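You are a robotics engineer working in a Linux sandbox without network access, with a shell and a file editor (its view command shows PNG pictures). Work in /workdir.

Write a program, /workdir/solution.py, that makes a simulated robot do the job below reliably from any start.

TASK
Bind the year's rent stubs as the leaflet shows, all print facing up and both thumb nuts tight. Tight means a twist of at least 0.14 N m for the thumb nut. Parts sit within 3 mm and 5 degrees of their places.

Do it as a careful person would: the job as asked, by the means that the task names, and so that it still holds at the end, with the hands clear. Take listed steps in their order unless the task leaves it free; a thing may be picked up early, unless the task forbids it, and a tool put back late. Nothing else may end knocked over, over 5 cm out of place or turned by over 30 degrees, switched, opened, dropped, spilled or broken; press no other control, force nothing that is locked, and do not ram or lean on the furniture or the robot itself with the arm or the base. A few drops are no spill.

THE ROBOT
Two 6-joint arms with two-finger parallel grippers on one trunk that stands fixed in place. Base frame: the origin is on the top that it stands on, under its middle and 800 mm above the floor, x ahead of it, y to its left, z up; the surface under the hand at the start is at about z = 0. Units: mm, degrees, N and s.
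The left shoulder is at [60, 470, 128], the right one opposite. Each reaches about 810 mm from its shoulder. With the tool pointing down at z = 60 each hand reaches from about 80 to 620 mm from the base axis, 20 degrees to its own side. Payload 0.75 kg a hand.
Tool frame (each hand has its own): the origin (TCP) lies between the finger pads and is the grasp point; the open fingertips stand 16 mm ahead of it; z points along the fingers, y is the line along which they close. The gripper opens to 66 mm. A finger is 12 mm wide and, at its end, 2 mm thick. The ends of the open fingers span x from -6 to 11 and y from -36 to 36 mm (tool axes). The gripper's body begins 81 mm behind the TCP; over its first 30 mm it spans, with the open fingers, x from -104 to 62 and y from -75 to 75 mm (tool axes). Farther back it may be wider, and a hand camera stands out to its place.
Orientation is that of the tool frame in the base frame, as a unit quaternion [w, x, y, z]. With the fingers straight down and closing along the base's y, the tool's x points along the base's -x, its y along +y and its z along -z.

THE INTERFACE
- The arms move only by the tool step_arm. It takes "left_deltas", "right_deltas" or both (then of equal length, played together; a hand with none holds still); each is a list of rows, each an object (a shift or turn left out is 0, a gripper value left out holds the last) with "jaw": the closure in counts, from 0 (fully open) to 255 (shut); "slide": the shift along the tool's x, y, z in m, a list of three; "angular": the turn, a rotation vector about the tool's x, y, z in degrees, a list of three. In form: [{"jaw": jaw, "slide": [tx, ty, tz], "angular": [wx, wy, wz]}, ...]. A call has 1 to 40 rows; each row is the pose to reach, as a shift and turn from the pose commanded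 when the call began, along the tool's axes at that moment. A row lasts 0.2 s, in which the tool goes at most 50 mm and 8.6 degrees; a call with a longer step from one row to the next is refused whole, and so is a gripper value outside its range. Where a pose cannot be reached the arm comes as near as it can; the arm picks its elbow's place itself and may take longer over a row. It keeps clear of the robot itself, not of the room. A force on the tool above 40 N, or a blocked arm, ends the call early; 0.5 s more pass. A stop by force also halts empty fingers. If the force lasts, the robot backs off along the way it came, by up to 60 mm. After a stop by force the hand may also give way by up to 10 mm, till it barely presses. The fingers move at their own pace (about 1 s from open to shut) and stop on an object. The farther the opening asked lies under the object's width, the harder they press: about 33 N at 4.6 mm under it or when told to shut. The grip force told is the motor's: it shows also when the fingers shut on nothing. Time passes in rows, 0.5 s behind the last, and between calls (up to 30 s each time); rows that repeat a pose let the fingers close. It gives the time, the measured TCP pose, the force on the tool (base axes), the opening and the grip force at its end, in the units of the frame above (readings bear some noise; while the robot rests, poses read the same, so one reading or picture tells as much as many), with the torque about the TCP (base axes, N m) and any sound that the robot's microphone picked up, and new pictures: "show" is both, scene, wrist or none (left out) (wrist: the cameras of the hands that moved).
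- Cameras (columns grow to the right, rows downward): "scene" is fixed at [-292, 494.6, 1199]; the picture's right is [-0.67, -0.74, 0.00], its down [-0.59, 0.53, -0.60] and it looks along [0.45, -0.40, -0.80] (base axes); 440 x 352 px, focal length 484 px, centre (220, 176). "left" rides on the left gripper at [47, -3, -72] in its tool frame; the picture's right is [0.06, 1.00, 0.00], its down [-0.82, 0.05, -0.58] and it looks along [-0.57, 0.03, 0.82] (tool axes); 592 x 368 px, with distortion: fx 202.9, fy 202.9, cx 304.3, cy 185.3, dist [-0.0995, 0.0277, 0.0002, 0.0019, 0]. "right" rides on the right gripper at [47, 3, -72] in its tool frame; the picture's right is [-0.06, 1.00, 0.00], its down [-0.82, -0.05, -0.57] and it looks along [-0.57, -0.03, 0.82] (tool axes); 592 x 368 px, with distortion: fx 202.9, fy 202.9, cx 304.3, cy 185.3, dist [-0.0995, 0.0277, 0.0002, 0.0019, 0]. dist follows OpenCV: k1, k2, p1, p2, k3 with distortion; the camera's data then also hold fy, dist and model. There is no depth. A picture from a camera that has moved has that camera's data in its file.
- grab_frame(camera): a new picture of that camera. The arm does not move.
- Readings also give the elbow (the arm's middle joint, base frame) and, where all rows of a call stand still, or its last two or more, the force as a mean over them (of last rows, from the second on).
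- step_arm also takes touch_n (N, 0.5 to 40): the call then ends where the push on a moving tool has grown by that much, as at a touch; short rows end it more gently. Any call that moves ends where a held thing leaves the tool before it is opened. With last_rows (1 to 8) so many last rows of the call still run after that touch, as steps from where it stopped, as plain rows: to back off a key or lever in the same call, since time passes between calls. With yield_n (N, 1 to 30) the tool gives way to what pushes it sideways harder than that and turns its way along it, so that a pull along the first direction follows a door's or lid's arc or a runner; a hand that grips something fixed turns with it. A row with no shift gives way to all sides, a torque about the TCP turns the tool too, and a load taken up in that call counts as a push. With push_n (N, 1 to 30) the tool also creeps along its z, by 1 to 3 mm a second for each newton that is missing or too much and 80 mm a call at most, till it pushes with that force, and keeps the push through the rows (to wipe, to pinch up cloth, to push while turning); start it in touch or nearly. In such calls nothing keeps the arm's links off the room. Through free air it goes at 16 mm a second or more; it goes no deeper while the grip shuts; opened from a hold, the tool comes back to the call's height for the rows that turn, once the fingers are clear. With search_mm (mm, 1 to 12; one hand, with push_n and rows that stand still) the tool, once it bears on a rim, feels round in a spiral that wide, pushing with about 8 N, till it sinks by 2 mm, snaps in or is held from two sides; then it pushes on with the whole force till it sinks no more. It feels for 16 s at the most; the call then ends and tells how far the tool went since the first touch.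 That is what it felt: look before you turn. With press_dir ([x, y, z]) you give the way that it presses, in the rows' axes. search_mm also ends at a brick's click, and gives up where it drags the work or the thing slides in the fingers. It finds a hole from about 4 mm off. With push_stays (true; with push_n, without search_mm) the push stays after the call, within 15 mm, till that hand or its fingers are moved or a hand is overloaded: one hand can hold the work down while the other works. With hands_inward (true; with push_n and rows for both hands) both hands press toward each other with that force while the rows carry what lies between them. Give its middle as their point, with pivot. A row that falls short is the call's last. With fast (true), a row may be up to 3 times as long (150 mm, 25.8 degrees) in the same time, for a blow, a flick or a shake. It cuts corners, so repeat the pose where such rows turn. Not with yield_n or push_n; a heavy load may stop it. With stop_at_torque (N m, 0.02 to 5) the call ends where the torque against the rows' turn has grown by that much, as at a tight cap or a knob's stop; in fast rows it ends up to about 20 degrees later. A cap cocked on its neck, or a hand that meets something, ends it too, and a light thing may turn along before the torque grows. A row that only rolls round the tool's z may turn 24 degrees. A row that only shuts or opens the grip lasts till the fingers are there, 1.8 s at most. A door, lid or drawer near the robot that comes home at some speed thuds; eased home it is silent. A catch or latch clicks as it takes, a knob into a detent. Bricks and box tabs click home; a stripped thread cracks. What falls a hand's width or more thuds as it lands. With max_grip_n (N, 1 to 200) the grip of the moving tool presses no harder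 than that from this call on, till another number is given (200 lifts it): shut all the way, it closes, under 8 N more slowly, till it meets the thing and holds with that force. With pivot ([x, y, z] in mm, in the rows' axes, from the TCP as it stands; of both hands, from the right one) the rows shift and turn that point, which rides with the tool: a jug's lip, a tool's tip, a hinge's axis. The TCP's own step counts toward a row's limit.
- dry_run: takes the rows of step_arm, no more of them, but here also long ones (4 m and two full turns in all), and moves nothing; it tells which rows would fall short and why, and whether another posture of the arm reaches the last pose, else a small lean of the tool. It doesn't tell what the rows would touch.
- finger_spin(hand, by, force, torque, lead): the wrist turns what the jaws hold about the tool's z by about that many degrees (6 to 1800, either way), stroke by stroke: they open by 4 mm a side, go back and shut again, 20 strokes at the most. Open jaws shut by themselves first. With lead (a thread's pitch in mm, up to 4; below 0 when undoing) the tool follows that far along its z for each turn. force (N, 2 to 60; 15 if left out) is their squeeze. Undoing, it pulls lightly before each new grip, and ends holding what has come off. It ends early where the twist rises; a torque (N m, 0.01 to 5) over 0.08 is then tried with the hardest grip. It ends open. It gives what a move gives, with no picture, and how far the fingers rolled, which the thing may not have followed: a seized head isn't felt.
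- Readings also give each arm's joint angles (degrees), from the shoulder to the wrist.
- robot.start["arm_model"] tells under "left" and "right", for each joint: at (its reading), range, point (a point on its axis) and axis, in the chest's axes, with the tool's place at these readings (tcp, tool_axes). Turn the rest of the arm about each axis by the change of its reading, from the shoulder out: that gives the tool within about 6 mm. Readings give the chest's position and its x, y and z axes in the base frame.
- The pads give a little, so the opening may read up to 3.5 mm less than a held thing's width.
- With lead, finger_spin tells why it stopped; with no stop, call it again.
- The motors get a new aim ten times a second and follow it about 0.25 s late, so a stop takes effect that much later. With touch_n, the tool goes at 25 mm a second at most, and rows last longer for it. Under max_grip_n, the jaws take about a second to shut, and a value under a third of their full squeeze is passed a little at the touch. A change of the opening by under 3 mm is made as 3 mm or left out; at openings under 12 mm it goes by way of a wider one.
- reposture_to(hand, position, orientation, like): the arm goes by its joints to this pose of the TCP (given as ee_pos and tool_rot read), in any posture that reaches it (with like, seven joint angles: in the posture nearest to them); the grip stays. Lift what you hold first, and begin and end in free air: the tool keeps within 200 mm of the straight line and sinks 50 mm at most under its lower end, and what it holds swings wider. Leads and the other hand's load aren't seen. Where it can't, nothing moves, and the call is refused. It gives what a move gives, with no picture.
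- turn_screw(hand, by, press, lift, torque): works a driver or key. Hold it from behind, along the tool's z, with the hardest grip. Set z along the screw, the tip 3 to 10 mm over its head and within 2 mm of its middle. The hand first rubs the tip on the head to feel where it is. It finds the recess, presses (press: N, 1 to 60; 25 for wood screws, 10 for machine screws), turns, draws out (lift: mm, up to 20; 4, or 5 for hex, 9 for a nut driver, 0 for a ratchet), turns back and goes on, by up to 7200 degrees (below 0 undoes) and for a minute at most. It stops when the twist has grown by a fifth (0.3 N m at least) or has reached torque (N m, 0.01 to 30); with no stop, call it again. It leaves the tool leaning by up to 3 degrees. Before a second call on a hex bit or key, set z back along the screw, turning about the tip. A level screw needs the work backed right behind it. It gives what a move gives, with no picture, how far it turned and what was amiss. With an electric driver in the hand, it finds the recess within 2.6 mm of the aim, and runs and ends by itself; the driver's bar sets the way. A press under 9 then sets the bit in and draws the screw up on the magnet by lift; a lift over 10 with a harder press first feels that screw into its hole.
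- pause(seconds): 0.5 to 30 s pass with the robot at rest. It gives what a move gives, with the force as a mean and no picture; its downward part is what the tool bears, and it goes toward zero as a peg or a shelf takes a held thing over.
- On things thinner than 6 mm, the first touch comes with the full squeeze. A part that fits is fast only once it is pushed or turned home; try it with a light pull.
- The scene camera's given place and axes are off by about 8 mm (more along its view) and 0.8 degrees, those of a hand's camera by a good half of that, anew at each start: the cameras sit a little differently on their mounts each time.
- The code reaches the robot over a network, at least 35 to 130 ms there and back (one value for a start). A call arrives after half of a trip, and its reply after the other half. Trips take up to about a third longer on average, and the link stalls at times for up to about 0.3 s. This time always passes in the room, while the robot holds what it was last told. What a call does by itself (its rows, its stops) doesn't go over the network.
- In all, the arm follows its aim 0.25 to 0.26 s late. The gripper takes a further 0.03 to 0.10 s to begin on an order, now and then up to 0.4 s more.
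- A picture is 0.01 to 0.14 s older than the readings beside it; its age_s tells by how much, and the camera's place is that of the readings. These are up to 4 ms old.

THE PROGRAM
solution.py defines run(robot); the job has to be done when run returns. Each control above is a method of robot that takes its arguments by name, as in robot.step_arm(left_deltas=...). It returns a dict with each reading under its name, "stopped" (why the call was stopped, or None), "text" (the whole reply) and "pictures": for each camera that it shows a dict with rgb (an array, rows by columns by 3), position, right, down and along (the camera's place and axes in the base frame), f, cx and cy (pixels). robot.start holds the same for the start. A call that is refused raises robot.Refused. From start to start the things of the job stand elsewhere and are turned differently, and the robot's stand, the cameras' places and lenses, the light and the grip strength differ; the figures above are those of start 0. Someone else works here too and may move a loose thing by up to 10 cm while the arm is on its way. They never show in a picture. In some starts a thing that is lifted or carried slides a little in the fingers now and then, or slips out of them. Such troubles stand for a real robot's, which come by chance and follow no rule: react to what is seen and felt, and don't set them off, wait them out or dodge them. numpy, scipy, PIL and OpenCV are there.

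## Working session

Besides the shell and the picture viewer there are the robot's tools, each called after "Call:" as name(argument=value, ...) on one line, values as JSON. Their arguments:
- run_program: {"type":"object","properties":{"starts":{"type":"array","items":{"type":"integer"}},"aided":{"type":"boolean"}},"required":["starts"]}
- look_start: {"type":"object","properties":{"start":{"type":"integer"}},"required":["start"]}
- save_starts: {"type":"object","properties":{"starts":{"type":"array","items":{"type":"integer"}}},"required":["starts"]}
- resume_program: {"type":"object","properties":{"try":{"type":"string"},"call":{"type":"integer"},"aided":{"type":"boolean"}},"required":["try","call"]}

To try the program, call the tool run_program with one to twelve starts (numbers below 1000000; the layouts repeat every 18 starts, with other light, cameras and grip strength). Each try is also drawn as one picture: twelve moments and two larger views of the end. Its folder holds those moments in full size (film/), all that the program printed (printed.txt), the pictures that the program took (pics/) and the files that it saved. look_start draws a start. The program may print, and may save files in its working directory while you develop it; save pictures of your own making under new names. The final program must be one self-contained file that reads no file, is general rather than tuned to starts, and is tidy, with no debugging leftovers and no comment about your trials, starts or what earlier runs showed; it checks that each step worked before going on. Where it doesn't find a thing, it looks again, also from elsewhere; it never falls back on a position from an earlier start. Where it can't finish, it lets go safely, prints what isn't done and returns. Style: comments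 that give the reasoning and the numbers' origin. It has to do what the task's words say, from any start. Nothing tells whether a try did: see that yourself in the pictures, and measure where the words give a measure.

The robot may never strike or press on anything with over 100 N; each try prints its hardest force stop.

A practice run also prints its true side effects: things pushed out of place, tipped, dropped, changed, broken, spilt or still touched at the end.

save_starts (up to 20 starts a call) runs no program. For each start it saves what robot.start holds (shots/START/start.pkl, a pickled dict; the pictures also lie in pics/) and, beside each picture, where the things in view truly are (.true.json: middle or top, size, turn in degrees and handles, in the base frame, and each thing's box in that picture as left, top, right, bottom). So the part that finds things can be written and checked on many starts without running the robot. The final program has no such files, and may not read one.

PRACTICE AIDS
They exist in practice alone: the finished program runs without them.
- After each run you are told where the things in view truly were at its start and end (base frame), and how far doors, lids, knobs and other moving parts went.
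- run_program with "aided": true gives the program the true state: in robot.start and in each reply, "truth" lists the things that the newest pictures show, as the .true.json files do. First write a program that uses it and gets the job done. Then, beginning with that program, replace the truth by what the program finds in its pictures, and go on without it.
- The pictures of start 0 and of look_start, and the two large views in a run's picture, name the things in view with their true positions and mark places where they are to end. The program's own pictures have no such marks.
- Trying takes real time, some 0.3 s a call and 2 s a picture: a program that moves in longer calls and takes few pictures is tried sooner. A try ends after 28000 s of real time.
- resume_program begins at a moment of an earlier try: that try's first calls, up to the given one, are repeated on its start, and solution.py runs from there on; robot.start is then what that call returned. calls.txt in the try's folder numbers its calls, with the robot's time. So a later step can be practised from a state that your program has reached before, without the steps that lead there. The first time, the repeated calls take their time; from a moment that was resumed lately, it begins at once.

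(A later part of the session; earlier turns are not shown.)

View /workdir/pics/a.png

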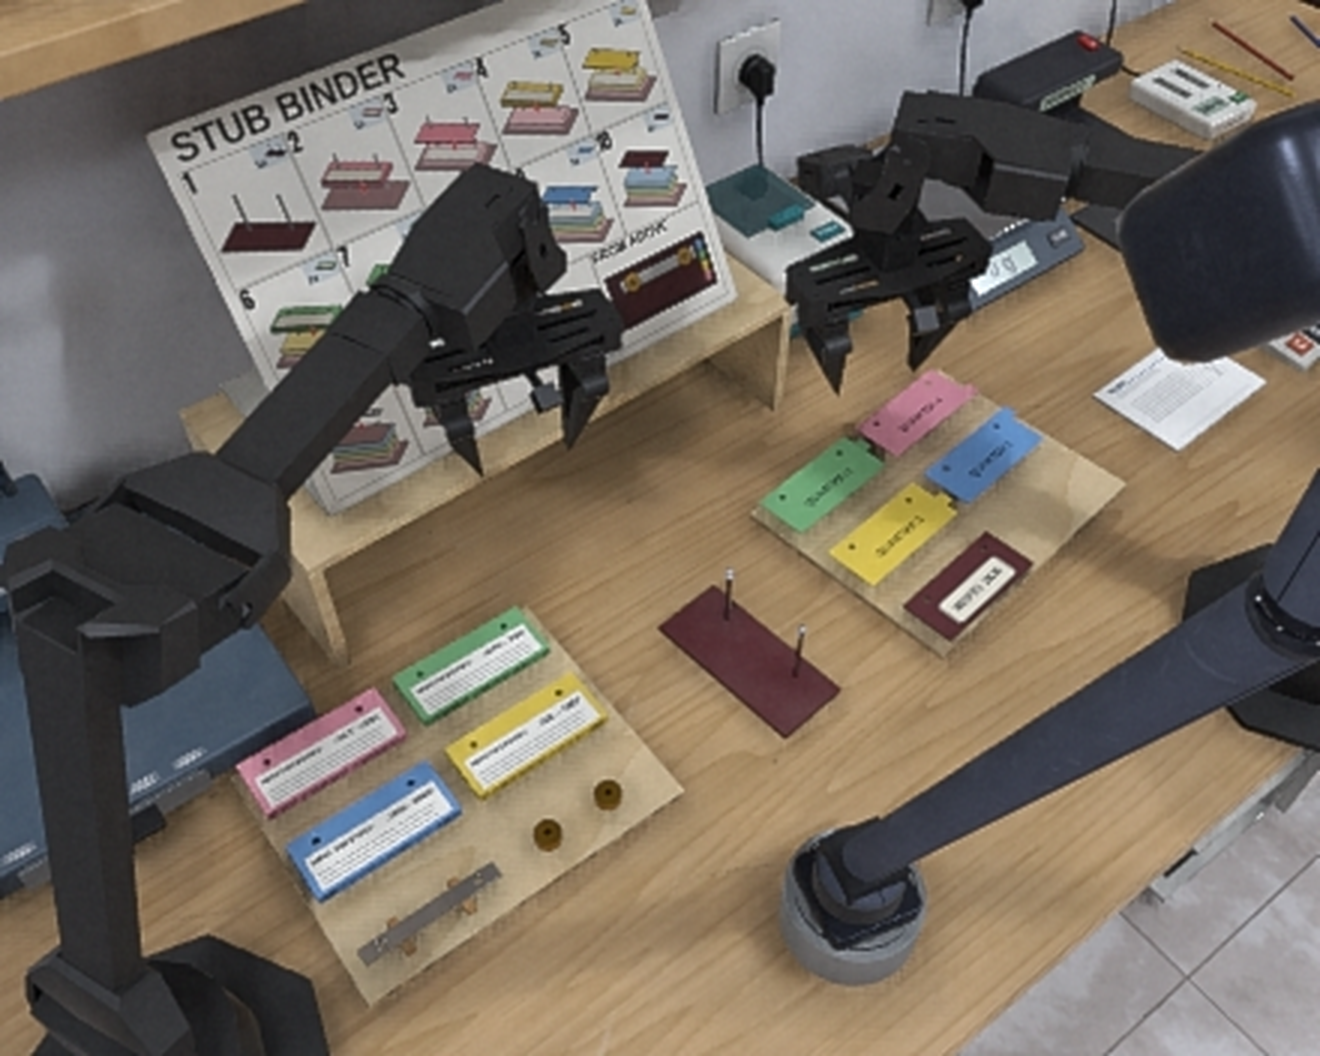

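View /workdir/pics/b.png

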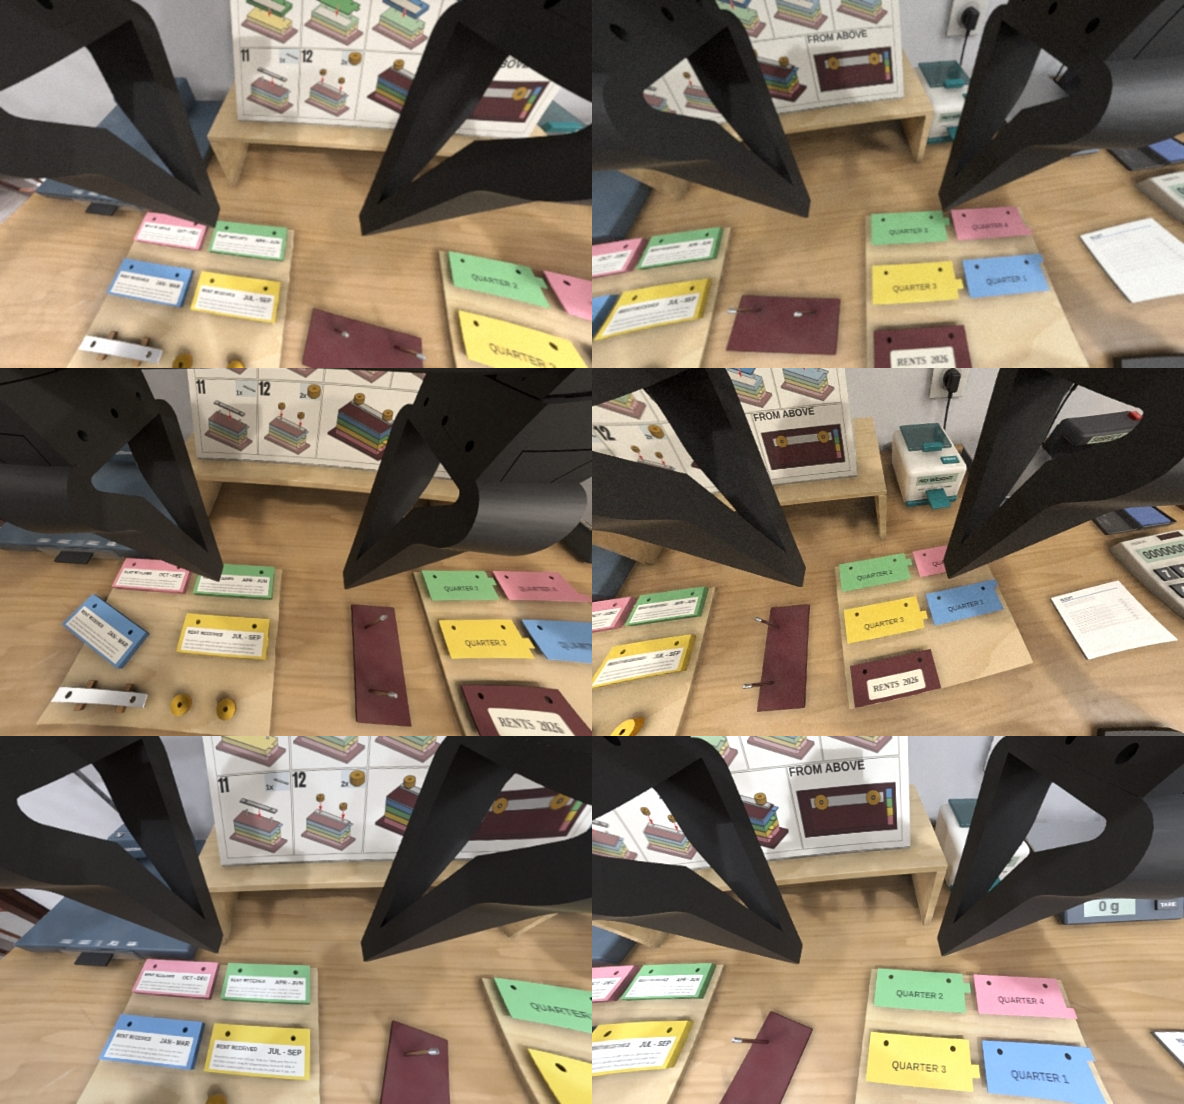

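```bash
mkdir -p /workdir/dev && cd /workdir && cat > dev/lib0.py <<'EOF'
import numpy as np, cv2, pickle, time, os
from scipy.spatial.transform import Rotation as Rot
np.set_printoptions(precision=2, suppress=True, linewidth=160)
def q2R(q): return Rot.from_quat([q[1],q[2],q[3],q[0]]).as_matrix()
def rv(v): return Rot.from_rotvec(np.radians(v)).as_matrix()
def lg(R): return np.degrees(Rot.from_matrix(R).as_rotvec())
DOWN=np.diag([-1.,1,-1])
def down(yaw): return rv([0,0,yaw])@DOWN
LOG=[]
class Bot:
    def __init__(s,robot):
        s.r=robot; s.last=robot.start; s.rec('start',{},robot.start)
        s.cmd={h:s.pose(h) for h in ('left','right')}
    def rec(s,name,kw,rep):
        LOG.append((name,kw,rep))
    def save(s): pickle.dump(LOG,open('log.pkl','wb'))
    def call(s,name,**kw):
        rep=getattr(s.r,name)(**kw)
        s.rec(name,kw,rep)
        if 'left_ee_pos' in rep: s.last=rep
        return rep
    def pose(s,h): return np.array(s.last[h+'_ee_pos'],float),q2R(s.last[h+'_tool_rot'])
    def rel(s,h,dp,dR=np.eye(3),jaw=None,step=30,astep=8,hold=0,**kw):
        p,R=s.pose(h)
        t=R.T@np.array(dp,float); w=R.T@lg(dR)
        n=max(1,int(np.ceil(max(np.linalg.norm(t)/step,np.linalg.norm(w)/astep))))
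        rows=[dict(slide=list(t*(i+1)/n/1000),angular=list(w*(i+1)/n)) for i in range(n)]
        rows+= [dict(rows[-1]) for _ in range(hold)]
        if jaw is not None:
            for r in rows: r['jaw']=int(jaw)
        return s.call('step_arm',**{h+'_deltas':rows},**kw)
    def go(s,h,p,R,it=1,**kw):
        for i in range(it):
            p0,R0=s.pose(h)
            rep=s.rel(h,np.array(p)-p0,R@R0.T,**kw)
            p1,R1=s.pose(h)
            print(h,'go',np.array(p),'err',p1-p,lg(R1@R.T),'F',rep[h+'_force'],rep['stopped'])
        return rep
    def pic(s,c):
        rep=s.call('grab_frame',camera=c)
        return rep['pictures'][c]
EOF
cat > dev/e1.py <<'EOF'
def run(robot):
    print(os.getcwd(), os.listdir('.'))
    b=Bot(robot)
    b.go('right',[250,-300,280],down(0))
    print(b.last['text'])
    for y in (90,-90):
        b.go('left',[490,y,380],rv([0,-40,0])@DOWN,it=2)
        p=b.pic('left')
    print(LOG[-1][2]['text'], LOG[-1][2].keys())
    b.go('left',[500,-90,270],rv([0,-40,0])@DOWN,it=1); b.pic('left')
    b.go('left',[500,90,270],rv([0,-40,0])@DOWN,it=1); b.pic('left')
    for P,yaw in (([300,250,200],0),([300,250,150],90),([309,176,90],90),([225,312,80],90),([225,190,80],90),([264,0,180],90),([264,0,130],0)):
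        b.go('left',P,down(yaw),it=3); b.pic('left')
    b.go('left',[300,250,200],down(0))
    for P,yaw in (([300,-250,200],0),([300,-250,150],-90),([290,-195,90],-90),([208,-181,90],-90)):
        b.go('right',P,down(yaw),it=3); b.pic('right')
    b.pic('scene')
    b.save()
EOF
cat dev/lib0.py dev/e1.py > solution.py
```

```text
(no output)
```

Call:
run_program(starts=[0], aided=true)

```text
start 0: the program ran to its end; ended at 54 s after 57 calls; force stops 0; side effects: none; picture: runs/003_start0/film.png
truly, at the start (base frame, mm): binder back middle [264.0, -3.0, 37.0], turned -99.0 degrees; stub block middle [391.0, 313.0, 14.0], turned -89.0 degrees; divider middle [358.0, -339.0, 16.0], turned -96.0 degrees; stub block middle [309.0, 176.0, 14.0], turned -89.0 degrees; divider middle [290.0, -195.0, 16.0], turned -96.0 degrees; stub block middle [392.0, 177.0, 14.0], turned -89.0 degrees; divider middle [373.0, -204.0, 16.0], turned -96.0 degrees; stub block middle [308.0, 312.0, 14.0], turned -89.0 degrees; divider middle [276.0, -330.0, 16.0], turned -96.0 degrees; binder cover middle [208.0, -181.0, 17.0], turned -96.0 degrees; clamp bar middle [225.0, 312.0, 17.0], turned -89.0 degrees; thumb nut middle [223.0, 225.0, 15.0], turned 172.0 degrees; thumb nut middle [226.0, 157.0, 15.0], turned -89.0 degrees; divider board middle [283.0, -260.0, 8.0], turned -96.0 degrees; stub board middle [308.0, 242.0, 8.0], turned -89.0 degrees; binder leaflet middle [631.0, -6.0, 268.0], turned -89.0 degrees
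truly, at the end (base frame, mm): binder back middle [264.0, -3.0, 37.0], turned -99.0 degrees; stub block middle [391.0, 313.0, 14.0], turned -89.0 degrees; divider middle [358.0, -339.0, 16.0], turned -96.0 degrees; stub block middle [309.0, 176.0, 14.0], turned -89.0 degrees; divider middle [290.0, -195.0, 16.0], turned -96.0 degrees; stub block middle [392.0, 177.0, 14.0], turned -89.0 degrees; divider middle [373.0, -204.0, 16.0], turned -96.0 degrees; stub block middle [308.0, 312.0, 14.0], turned -89.0 degrees; divider middle [276.0, -330.0, 16.0], turned -96.0 degrees; binder cover middle [208.0, -181.0, 17.0], turned -96.0 degrees; clamp bar middle [225.0, 312.0, 17.0], turned -89.0 degrees; thumb nut middle [223.0, 225.0, 15.0], turned 172.0 degrees; thumb nut middle [226.0, 157.0, 15.0], turned -89.0 degrees; divider board middle [283.0, -260.0, 8.0], turned -96.0 degrees; stub board middle [308.0, 242.0, 8.0], turned -89.0 degrees; punch waste drawer middle [542.0, 467.0, 12.0], slid to 0.0 (shut 0.0, open 120.0)
truly, parts that move: punch waste drawer slides from 0 (shut) to 120 (open) mm: 0 at the start, 0 to 0 on the way, 0 at the end; postage label printer print button slides from 0 (shut) to 2 (open) mm: -0 at the start, -0 to -0 on the way, -0 at the end
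F [0.9, -1.3, 2.7] None
left go [309 176  90] err [-5.1  5.2 -3.6] [ 0.81  0.81 -0.32] F [-4.8, 6.0, -0.7] None
left go [309 176  90] err [ 1.1 -0.7 -0.1] [-0.   -0.16  0.  ] F [-4.4, 6.4, -1.4] None
left go [309 176  90] err [ 1.3 -2.1  0.1] [-0.41 -0.24  0.16] F [0.6, -1.0, -0.1] None
left go [225 312  80] err [ 0.4 -3.3  3.3] [-0.41 -0.24  0.16] F [2.5, -4.1, -0.1] None
left go [225 312  80] err [-0.1  1.4 -0.8] [-0.24 -0.24  0.  ] F [3.1, -3.2, 0.8] None
left go [225 312  80] err [-1.7  3.1 -1.3] [ 0.16  0.32 -0.16] F [-2.8, 3.2, -0.7] None
left go [225 190  80] err [ 1.   2.6 -2.6] [ 0.57  0.24 -0.08] F [-3.1, 5.4, -1.3] None
left go [225 190  80] err [ 0.8  0.2 -2. ] [ 0.57  0.08 -0.16] F [-1.9, 3.8, -2.1] None
left go [225 190  80] err [-0.5 -2.  -2. ] [0.24 0.08 0.32] F [0.5, -1.2, -2.9] None
left go [264   0 180] err [0.8 3.7 6.5] [-0.41 -0.24 -0.49] F [-4.8, 11.6, -3.8] None
left go [264   0 180] err [ 0.8 -0.6  0.4] [0.   0.   0.16] F [-5.2, 12.8, -6.1] None
left go [264   0 180] err [ 0.9 -1.5  0.5] [-0.08 -0.24  0.32] F [-0.4, 2.3, -0.4] None
left go [264   0 130] err [-0.9 -3.  -1.7] [0.11 0.   0.34] F [2.6, -7.7, 2.6] None
left go [264   0 130] err [-1.9 -1.2 -5.9] [0.57 0.23 0.11] F [3.7, -12.9, 1.2] None
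left go [264   0 130] err [-2.2 -0.3 -2.8] [ 0.34  0.11 -0.57] F [3.5, -11.5, 0.2] None
left go [300 250 200] err [2.2 0.9 2.3] [-1.38  0.    0.11] F [5.9, -4.4, 2.0] None
right go [ 300 -250  200] err [-1.1 -3.7  4.2] [0.34 0.   0.  ] F [0.8, 0.3, 2.9] None
right go [ 300 -250  200] err [ 1.2 -1.1 -0.5] [ 0.46 -0.11 -0.11] F [0.6, 0.6, 3.0] None
right go [ 300 -250  200] err [-0.9  0.6 -1.9] [-0.23 -0.11  0.  ] F [-1.3, -1.4, 0.5] None
right go [ 300 -250  150] err [-0.3  2.2  2.5] [-0.24 -0.08  0.16] F [2.1, 1.0, 3.6] None
right go [ 300 -250  150] err [-1.1  1.2 -1.4] [-0.    0.16  0.08] F [1.2, 2.8, 2.4] None
right go [ 300 -250  150] err [-0.3 -0.4 -1.6] [-0.    0.32 -0.  ] F [1.1, 1.7, 0.4] None
right go [ 290 -195   90] err [-0.1 -3.2  1.3] [-0.49  0.16 -0.16] F [-2.6, -3.5, 0.7] None
right go [ 290 -195   90] err [ 1.1  0.2 -0.4] [ 0.   -0.16 -0.16] F [-2.0, -4.5, 0.7] None
right go [ 290 -195   90] err [ 0.4  1.  -0.2] [ 0.16  0.   -0.32] F [-0.7, 0.3, 0.6] None
right go [ 208 -181   90] err [ 1.8  1.  -5.8] [-0.41  0.08  0.49] F [4.2, 5.9, -0.8] None
right go [ 208 -181   90] err [ 0.1 -0.1  0.1] [-0.08 -0.08 -0.  ] F [3.8, 5.6, -1.4] None
right go [ 208 -181   90] err [ 0.  -0.1  0.4] [-0.08 -0.08 -0.  ] F [4.2, 6.2, -0.4] None
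```

```bash
cd /workdir; ls -la runs/003_start0 runs/003_start0/*/ | head -80; head -50 runs/003_start0/printed.txt; head -10 runs/003_start0/calls.txt
```

```text
runs/003_start0:
total 13572
drwxr-xr-x 4 agent agent     4096 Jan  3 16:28 .
drwxr-xr-x 4 agent agent     4096 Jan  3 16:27 ..
-rw-r--r-- 1 agent agent     1095 Jan  1  1970 calls.txt
drwxr-xr-x 2 agent agent     4096 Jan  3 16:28 film
-rw-r--r-- 1 agent agent  1573032 Jan  1  1970 film.png
-rw-r--r-- 1 agent agent 12287362 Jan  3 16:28 log.pkl
drwxr-xr-x 2 agent agent     4096 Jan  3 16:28 pics
-rw-r--r-- 1 agent agent     4506 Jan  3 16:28 printed.txt
-rw-r--r-- 1 agent agent     2669 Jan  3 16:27 solution.py

runs/003_start0/film/:
total 3448
drwxr-xr-x 2 agent agent   4096 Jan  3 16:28 .
drwxr-xr-x 4 agent agent   4096 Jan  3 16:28 ..
-rw-r--r-- 1 agent agent 326896 Jan  1  1970 00_0s.png
-rw-r--r-- 1 agent agent 275573 Jan  1  1970 01_5s.png
-rw-r--r-- 1 agent agent 279596 Jan  1  1970 02_11s.png
-rw-r--r-- 1 agent agent 278860 Jan  1  1970 03_17s.png
-rw-r--r-- 1 agent agent 279274 Jan  1  1970 04_23s.png
-rw-r--r-- 1 agent agent 278211 Jan  1  1970 05_28s.png
-rw-r--r-- 1 agent agent 279393 Jan  1  1970 06_35s.png
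-rw-r--r-- 1 agent agent 278667 Jan  1  1970 07_41s.png
-rw-r--r-- 1 agent agent 278345 Jan  1  1970 08_47s.png
-rw-r--r-- 1 agent agent 278725 Jan  1  1970 09_52s.png
-rw-r--r-- 1 agent agent 329429 Jan  1  1970 10_54s.png
-rw-r--r-- 1 agent agent 329565 Jan  1  1970 11_54s.png

runs/003_start0/pics/:
total 6240
drwxr-xr-x 2 agent agent   4096 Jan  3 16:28 .
drwxr-xr-x 4 agent agent   4096 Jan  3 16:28 ..
-rw-r--r-- 1 agent agent    271 Jan  1  1970 000_left.json
-rw-r--r-- 1 agent agent 339189 Jan  1  1970 000_left.png
-rw-r--r-- 1 agent agent    275 Jan  1  1970 000_right.json
-rw-r--r-- 1 agent agent 343654 Jan  1  1970 000_right.png
-rw-r--r-- 1 agent agent    198 Jan  1  1970 000_scene.json
-rw-r--r-- 1 agent agent 293249 Jan  1  1970 000_scene.png
-rw-r--r-- 1 agent agent    272 Jan  1  1970 004_left.json
-rw-r--r-- 1 agent agent 338166 Jan  1  1970 004_left.png
-rw-r--r-- 1 agent agent    273 Jan  1  1970 008_left.json
-rw-r--r-- 1 agent agent 338928 Jan  1  1970 008_left.png
-rw-r--r-- 1 agent agent    271 Jan  1  1970 010_left.json
-rw-r--r-- 1 agent agent 339230 Jan  1  1970 010_left.png
-rw-r--r-- 1 agent agent    271 Jan  1  1970 012_left.json
-rw-r--r-- 1 agent agent 344978 Jan  1  1970 012_left.png
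-rw-r--r-- 1 agent agent    270 Jan  1  1970 017_left.json
-rw-r--r-- 1 agent agent 327723 Jan  1  1970 017_left.png
-rw-r--r-- 1 agent agent    275 Jan  1  1970 022_left.json
-rw-r--r-- 1 agent agent 325686 Jan  1  1970 022_left.png
-rw-r--r-- 1 agent agent    277 Jan  1  1970 026_left.json
-rw-r--r-- 1 agent agent 324658 Jan  1  1970 026_left.png
-rw-r--r-- 1 agent agent    274 Jan  1  1970 031_left.json
-rw-r--r-- 1 agent agent 325542 Jan  1  1970 031_left.png
-rw-r--r-- 1 agent agent    276 Jan  1  1970 036_left.json
-rw-r--r-- 1 agent agent 329143 Jan  1  1970 036_left.png
-rw-r--r-- 1 agent agent    275 Jan  1  1970 040_left.json
-rw-r--r-- 1 agent agent 324531 Jan  1  1970 040_left.png
-rw-r--r-- 1 agent agent    270 Jan  1  1970 045_left.json
-rw-r--r-- 1 agent agent 323029 Jan  1  1970 045_left.png
-rw-r--r-- 1 agent agent    274 Jan  1  1970 051_right.json
-rw-r--r-- 1 agent agent 337650 Jan  1  1970 051_right.png
-rw-r--r-- 1 agent agent    279 Jan  1  1970 056_right.json
-rw-r--r-- 1 agent agent 340493 Jan  1  1970 056_right.png
-rw-r--r-- 1 agent agent    277 Jan  1  1970 060_right.json
-rw-r--r-- 1 agent agent 335343 Jan  1  1970 060_right.png
-rw-r--r-- 1 agent agent    278 Jan  1  1970 065_right.json
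-rw-r--r-- 1 agent agent 338140 Jan  1  1970 065_right.png
-rw-r--r-- 1 agent agent    198 Jan  1  1970 066_scene.json
-rw-r--r-- 1 agent agent 296036 Jan  1  1970 066_scene.png
/workdir/runs/003_start0 ['.link', 'solution.py', 'printed.txt', 'pics']
right go [ 250 -300  280] err [1.9 2.3 0.5] [ 0.23 -0.34  0.11] F [3.5, 5.1, 3.0] None
time_s: 1.8
left_ee_pos: [338.8, 96.7, 261.6]
left_tool_rot: [-0.008, 0.004, 1.0, 0.009]
left_force: [2.6, -4.1, 3.2]
left_ft_torque: [0.08, -0.01, 0.0]
left_width: 65.9
left_finger_force: 0.0
left_joint angles: [53.2, 25.8, 0.0, 46.9, 0.2, 108.6, 52.7]
left_elbow: [170.1, 322.9, 372.1]
right_ee_pos: [251.9, -297.7, 280.5]
right_tool_rot: [0.003, -0.001, 1.0, 0.002]
right_force: [3.5, 5.1, 3.0]
right_ft_torque: [0.01, -0.09, -0.08]
right_width: 65.9
right_finger_force: 0.1
right_joint angles: [42.0, -18.6, 0.0, 99.2, -0.1, 99.0, 41.9]
right_elbow: [30.9, -496.1, 430.9]
right joints allow a turn about the tool's z of: [130.0, -210.0]
chest position: [-0.0, 0.0, 128.0]
chest axes: [[1.0, 0.0, 0.0], [0.0, 1.0, 0.0], [0.0, 0.0, 1.0]]
left go [490  90 380] err [-82.8   4.1 -61.8] [ 0.55 21.58 -0.17] F [-2.6, 4.3, -0.7] None
left go [490  90 380] err [-78.4   1.5 -69. ] [ 1.13 21.24 -0.08] F [2.7, -3.8, 0.3] None
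left go [490 -90 380] err [-78.5 181.5 -69. ] [ 1.17 21.36 -0.19] F [1.6, -2.9, -1.5] None
left go [490 -90 380] err [-77.2 181.8 -67.3] [ 1.02 20.77 -0.12] F [1.8, -2.0, -0.1] None
taken dict_keys(['stopped', 'text', 'taken', 'truth', 'pictures'])
left go [500 -90 270] err [-87.3 182.6  47.5] [ 0.22 20.3   0.08] F [-2.5, 3.4, -1.3] None
left go [500  90 270] err [ -2.   -4.7 -11.3] [ 1.    0.85 -0.73] F [10.4, -13.3, 5.0] None
left go [300 250 200] err [-0.8 -1.8  4.1] [-1.26 -1.49  0.34] F [4.4, -5.4, 1.3] None
left go [300 250 200] err [-2.7  2.4  0.6] [-0.11  0.23  0.11] F [-3.7, 2.3, -2.1] None
left go [300 250 200] err [-1.1  1.4 -1.3] [0.11 0.46 0.11] F [-5.7, 3.6, -2.8] None
left go [300 250 150] err [ 6.5 -1.6  5.3] [-0.57 -1.05 -0.32] F [0.0, -0.2, 2.8] None
left go [300 250 150] err [ 1.3  0.4 -0.5] [ 0.24 -0.08  0.16] F [1.8, 0.5, 3.4] None
left go [300 250 150] err [-0.4 -0.8 -1.4] [0.   0.32 0.32] F [0.9, -1.3, 2.7] None
left go [309 176  90] err [-5.1  5.2 -3.6] [ 0.81  0.81 -0.32] F [-4.8, 6.0, -0.7] None
left go [309 176  90] err [ 1.1 -0.7 -0.1] [-0.   -0.16  0.  ] F [-4.4, 6.4, -1.4] None
left go [309 176  90] err [ 1.3 -2.1  0.1] [-0.41 -0.24  0.16] F [0.6, -1.0, -0.1] None
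left go [225 312  80] err [ 0.4 -3.3  3.3] [-0.41 -0.24  0.16] F [2.5, -4.1, -0.1] None
left go [225 312  80] err [-0.1  1.4 -0.8] [-0.24 -0.24  0.  ] F [3.1, -3.2, 0.8] None
left go [225 312  80] err [-1.7  3.1 -1.3] [ 0.16  0.32 -0.16] F [-2.8, 3.2, -0.7] None
left go [225 190  80] err [ 1.   2.6 -2.6] [ 0.57  0.24 -0.08] F [-3.1, 5.4, -1.3] None
left go [225 190  80] err [ 0.8  0.2 -2. ] [ 0.57  0.08 -0.16] F [-1.9, 3.8, -2.1] None
left go [225 190  80] err [-0.5 -2.  -2. ] [0.24 0.08 0.32] F [0.5, -1.2, -2.9] None
left go [264   0 180] err [0.8 3.7 6.5] [-0.41 -0.24 -0.49] F [-4.8, 11.6, -3.8] None
left go [264   0 180] err [ 0.8 -0.6  0.4] [0.   0.   0.16] F [-5.2, 12.8, -6.1] None
left go [264   0 180] err [ 0.9 -1.5  0.5] [-0.08 -0.24  0.32] F [-0.4, 2.3, -0.4] None
left go [264   0 130] err [-0.9 -3.  -1.7] [0.11 0.   0.34] F [2.6, -7.7, 2.6] None
left go [264   0 130] err [-1.9 -1.2 -5.9] [0.57 0.23 0.11] F [3.7, -12.9, 1.2] None
left go [264   0 130] err [-2.2 -0.3 -2.8] [ 0.34  0.11 -0.57] F [3.5, -11.5, 0.2] None
1 1.8 s step_arm
2 3.2 s step_arm
3 4.1 s step_arm
4 4.2 s grab_frame
5 5.0 s step_arm
6 5.8 s step_arm
7 6.0 s grab_frame
8 6.8 s step_arm
9 6.9 s grab_frame
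10 8.4 s step_arm
```

```bash
cd /workdir; cat > dev/mont.py <<'EOF'
import sys,glob
from PIL import Image, ImageDraw
# usage: mont.py out cols scale rot files...
out=sys.argv[1]; cols=int(sys.argv[2]); sc=float(sys.argv[3]); rot=int(sys.argv[4]); fs=sys.argv[5:]
ims=[]
for f in fs:
    im=Image.open(f).convert('RGB')
    if rot: im=im.rotate(rot,expand=True)
    im=im.resize((int(im.width*sc),int(im.height*sc)),Image.BICUBIC)
    ImageDraw.Draw(im).text((3,3),'/'.join(f.split('/')[-3::2]),fill=(0,255,0))
    ims.append(im)
W=max(i.width for i in ims);H=max(i.height for i in ims)
m=Image.new('RGB',(W*cols,H*((len(ims)+cols-1)//cols)))
for i,im in enumerate(ims): m.paste(im,((i%cols)*W,(i//cols)*H))
m.save(out)
EOF
R=runs/003_start0/pics; python3 dev/mont.py pics/a.png 1 2.2 180 $R/008_left.png $R/012_left.png;  python3 dev/mont.py pics/b.png 2 1.3 0 $R/022_left.png $R/026_left.png $R/031_left.png $R/036_left.png $R/040_left.png $R/045_left.png $R/060_right.png $R/065_right.png
python3 -c "
import pickle
L=pickle.load(open('runs/003_start0/log.pkl','rb'))
print(L[2][2]['text'][:900]); print(L[5][2]['text'][:400])
"
```

```text
time_s: 3.2
left_ee_pos: [407.2, 94.1, 318.2]
left_tool_rot: [0.16, 0.003, 0.987, 0.004]
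left_force: [-2.6, 4.3, -0.7]
left_ft_torque: [-0.08, 0.01, 0.06]
left_width: 65.9
left_finger_force: 0.0
left_joint angles: [53.0, 38.8, 0.0, 13.7, -16.4, 115.6, 44.0]
left_elbow: [201.0, 283.1, 325.1]
left hand out of reach, approached as far as the arm can: row 4 (row 4: the arm is stretched; short by 19.0 mm and 4.0 degrees)
right_ee_pos: [251.4, -298.1, 280.1]
right_tool_rot: [0.003, -0.001, 1.0, 0.001]
right_force: [3.3, 4.9, 3.6]
right_ft_torque: [0.0, -0.12, -0.1]
right_width: 65.9
right_finger_force: 0.1
right_joint angles: [42.0, -18.7, 0.0, 99.4, -0.1, 99.0, 41.8]
right_elbow: [31.1, -497.1, 431.0]
left joints allow a turn about the tool's z of: [220.0, -130.0]
chest position: [-0.0, 0.0, 128.0]
chest axes: [[1.0, 0.0, 0.0], [0.0, 1.0, 0.0], [0.0, 0.0, 1.0]]
time_s: 5.0
left_ee_pos: [411.5, 91.5, 311.0]
left_tool_rot: [0.162, 0.005, 0.987, 0.009]
left_force: [1.6, -2.9, -1.5]
left_ft_torque: [-0.08, -0.07, 0.03]
left_width: 65.9
left_finger_force: 0.0
left_joint angles: [53.0, 39.1, 0.0, 14.9, -17.0, 114.3, 43.8]
left_elbow: [202.0, 282.0, 322.9]
left hand out of reach, approached as far as the arm can: row 1 (row 1: the arm is stretched; short by 29.
```

View /workdir/pics/a.png

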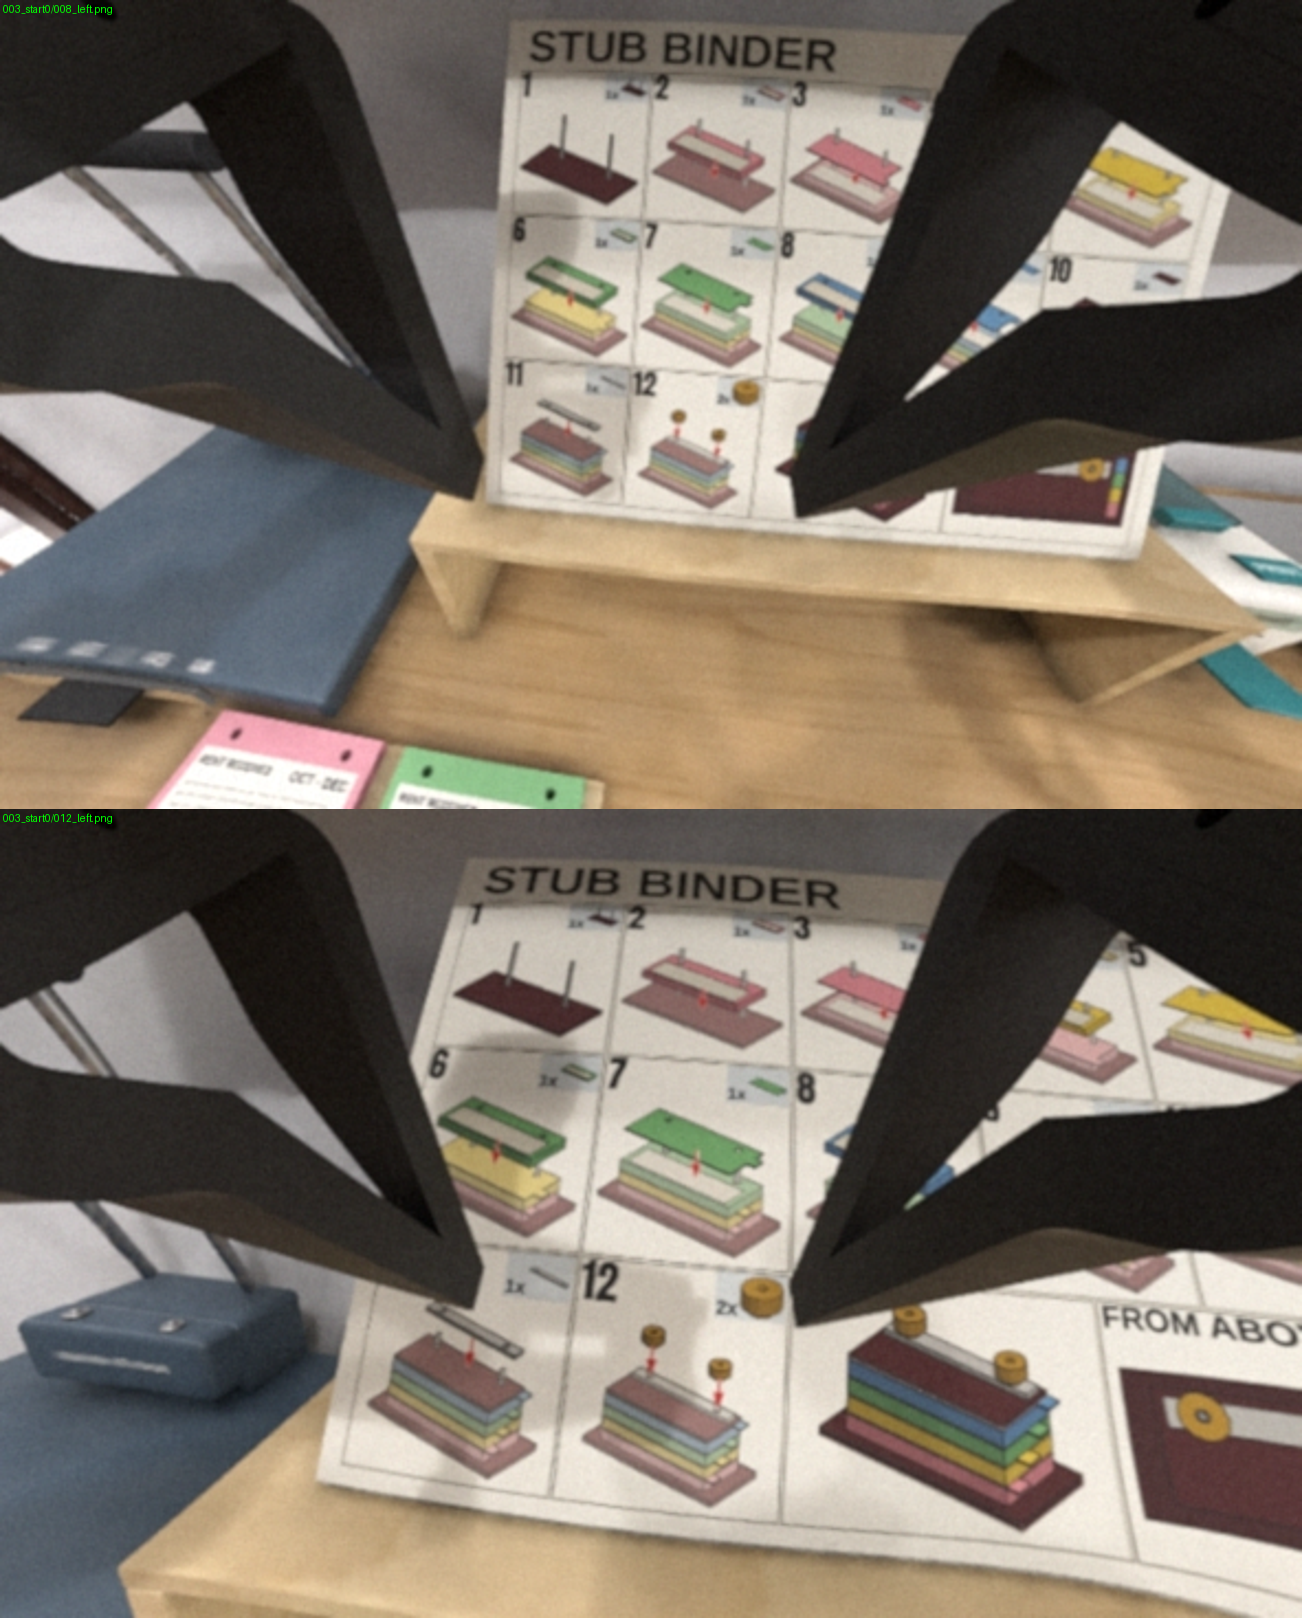

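View /workdir/pics/b.png

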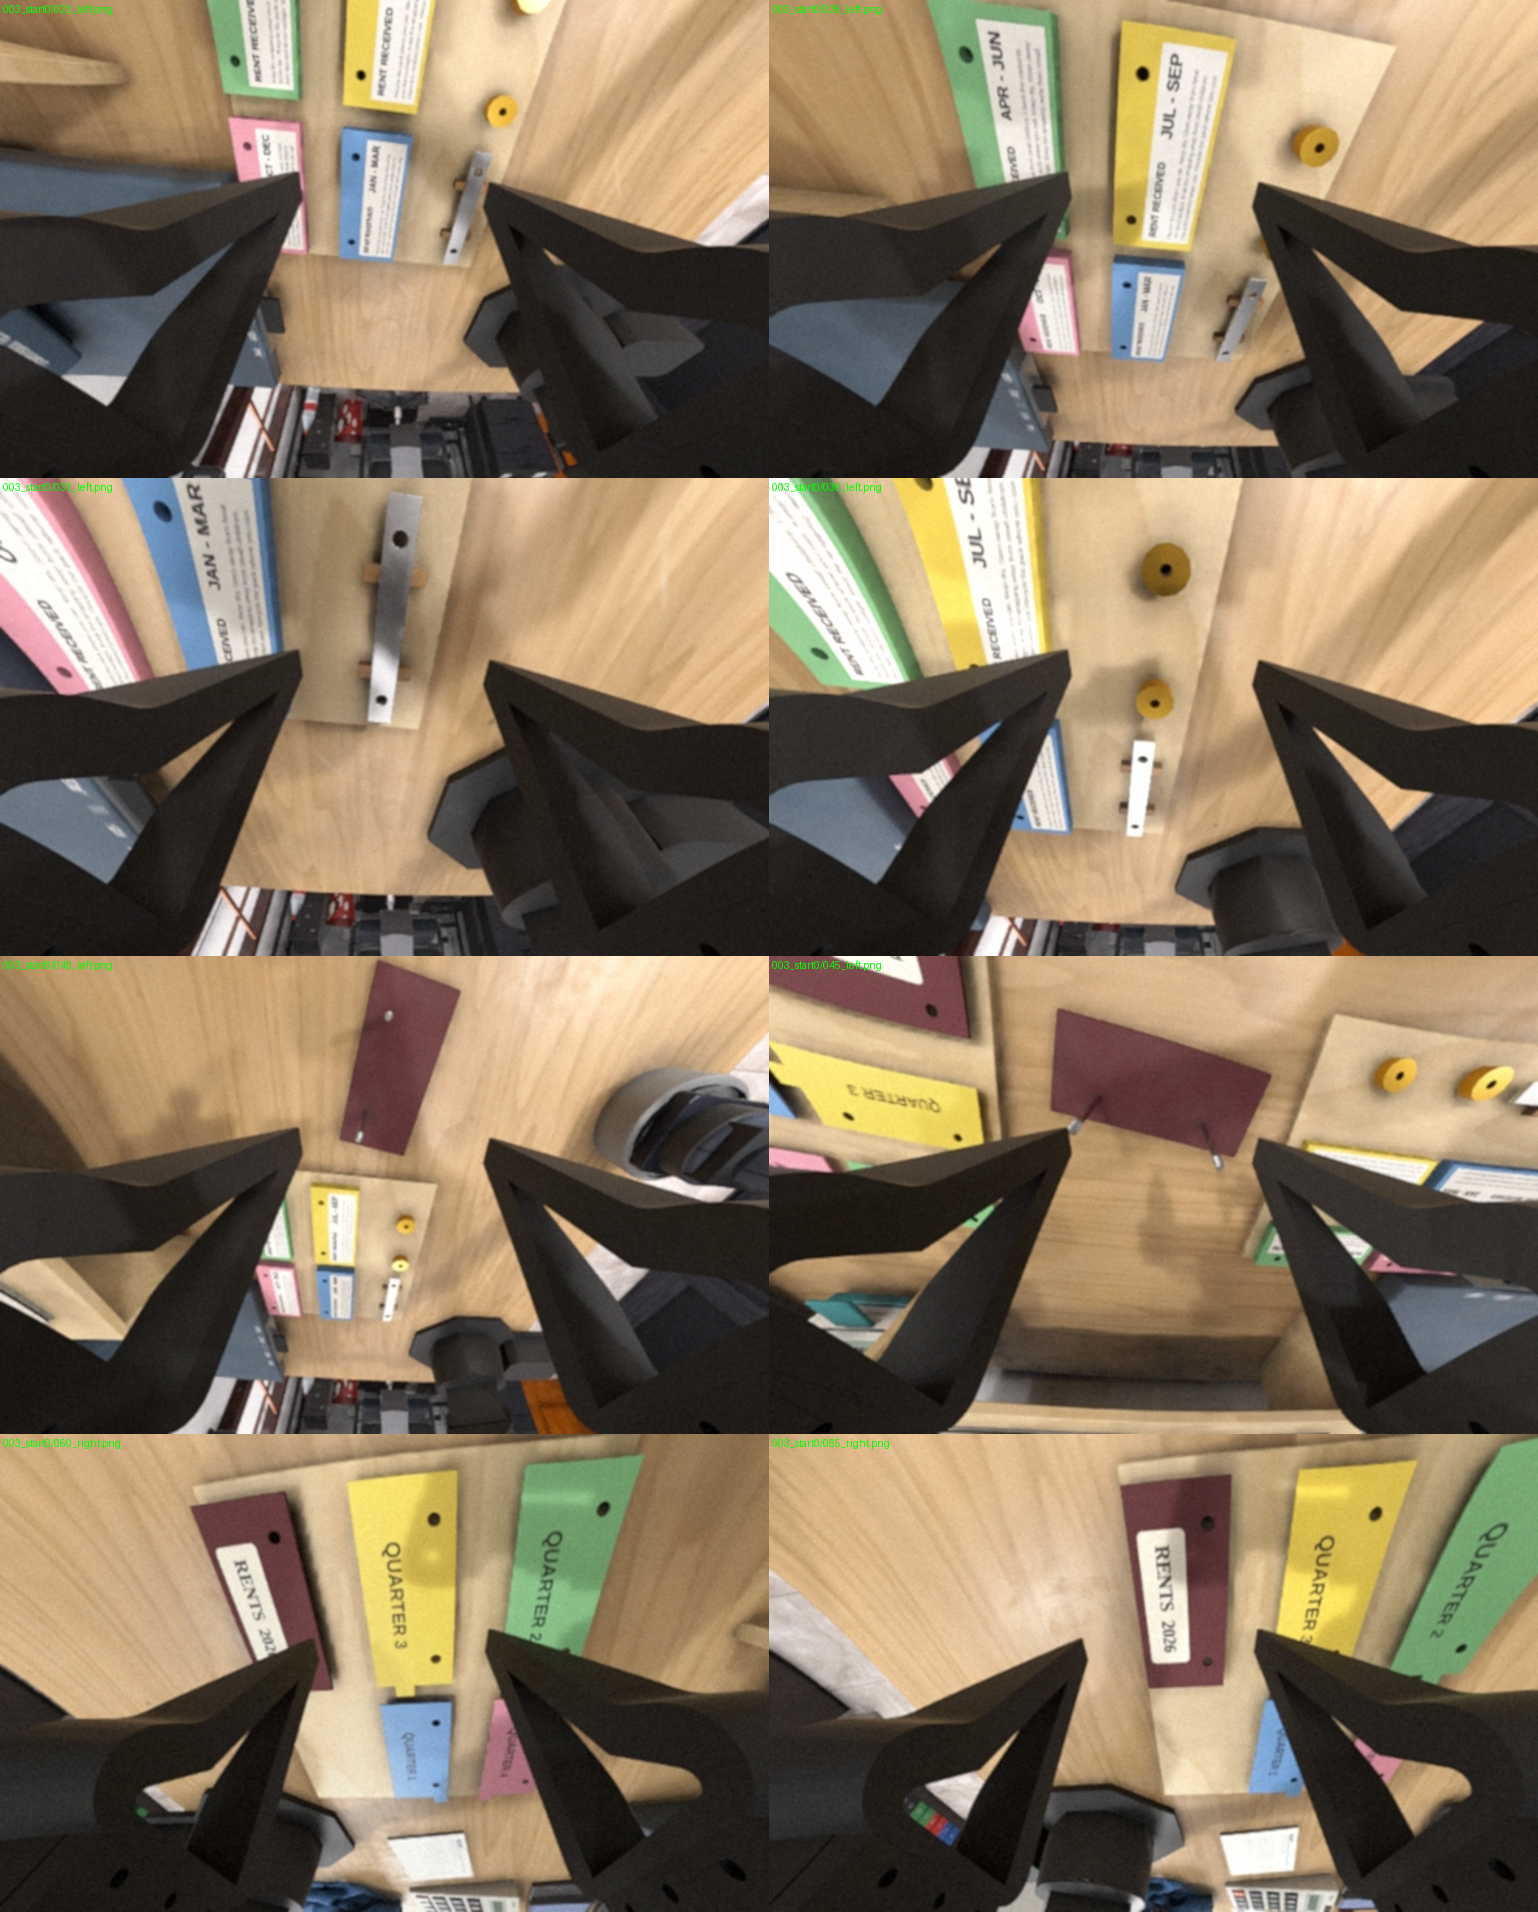

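```bash
cd /workdir; cat > dev/crop.py <<'EOF'
import sys
from PIL import Image, ImageDraw
# usage: crop.py out scale file x0 y0 x1 y1 [file ...]
out=sys.argv[1]; sc=float(sys.argv[2]); a=sys.argv[3:]
ims=[]
for i in range(0,len(a),5):
    b=tuple(int(v) for v in a[i+1:i+5])
    im=Image.open(a[i]).convert('RGB').crop(b); ims.append(im.resize((int(im.width*sc),int(im.height*sc)),Image.BICUBIC))
m=Image.new('RGB',(sum(i.width for i in ims),max(i.height for i in ims)));x=0
for im in ims: m.paste(im,(x,0)); x+=im.width
m.save(out)
EOF
R=runs/003_start0/pics; python3 dev/crop.py pics/a.png 5 $R/045_left.png 205 30 395 180 $R/040_left.png 250 0 360 160
```

```text
(no output)
```

View /workdir/pics/a.png

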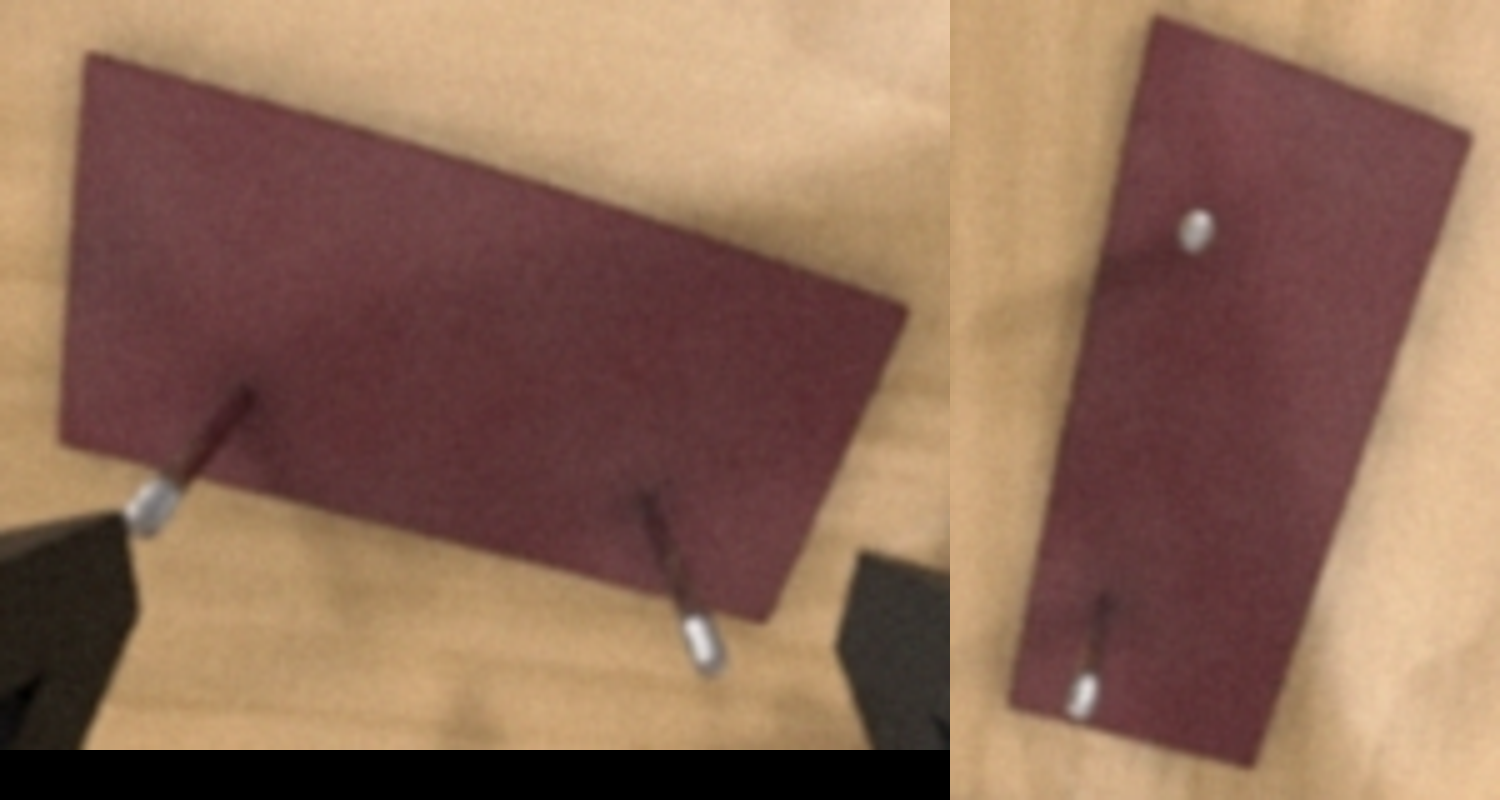

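```bash
cd /workdir; cat > dev/e2.py <<'EOF'
def run(robot):
    b=Bot(robot); h='left'
    def show(tag):
        p,R=b.pose(h); print(tag, b.last['time_s'], p, lg(R@R0.T), 'F',b.last[h+'_force'],b.last[h+'_ft_torque'], b.last[h+'_joint angles'])
    R0=down(90)
    b.go('right',[250,-300,280],down(0))
    b.go(h,[280,10,150],R0); show('at')
    for i in range(3):
        b.call('pause',seconds=1.0); show('pause')
    b.call('pause',seconds=10.0); show('pause10')
    for i in range(4):
        b.rel(h,[0,0,0]); show('zero')
    for ax in range(3):
        d=np.zeros(3); d[ax]=1.0
        for s in (1,-1):
            for i in range(8):
                b.rel(h,d*s); show(f'step {ax} {s}')
    b.save()
EOF
cat dev/lib0.py dev/e2.py > solution.py
```

```text
(no output)
```

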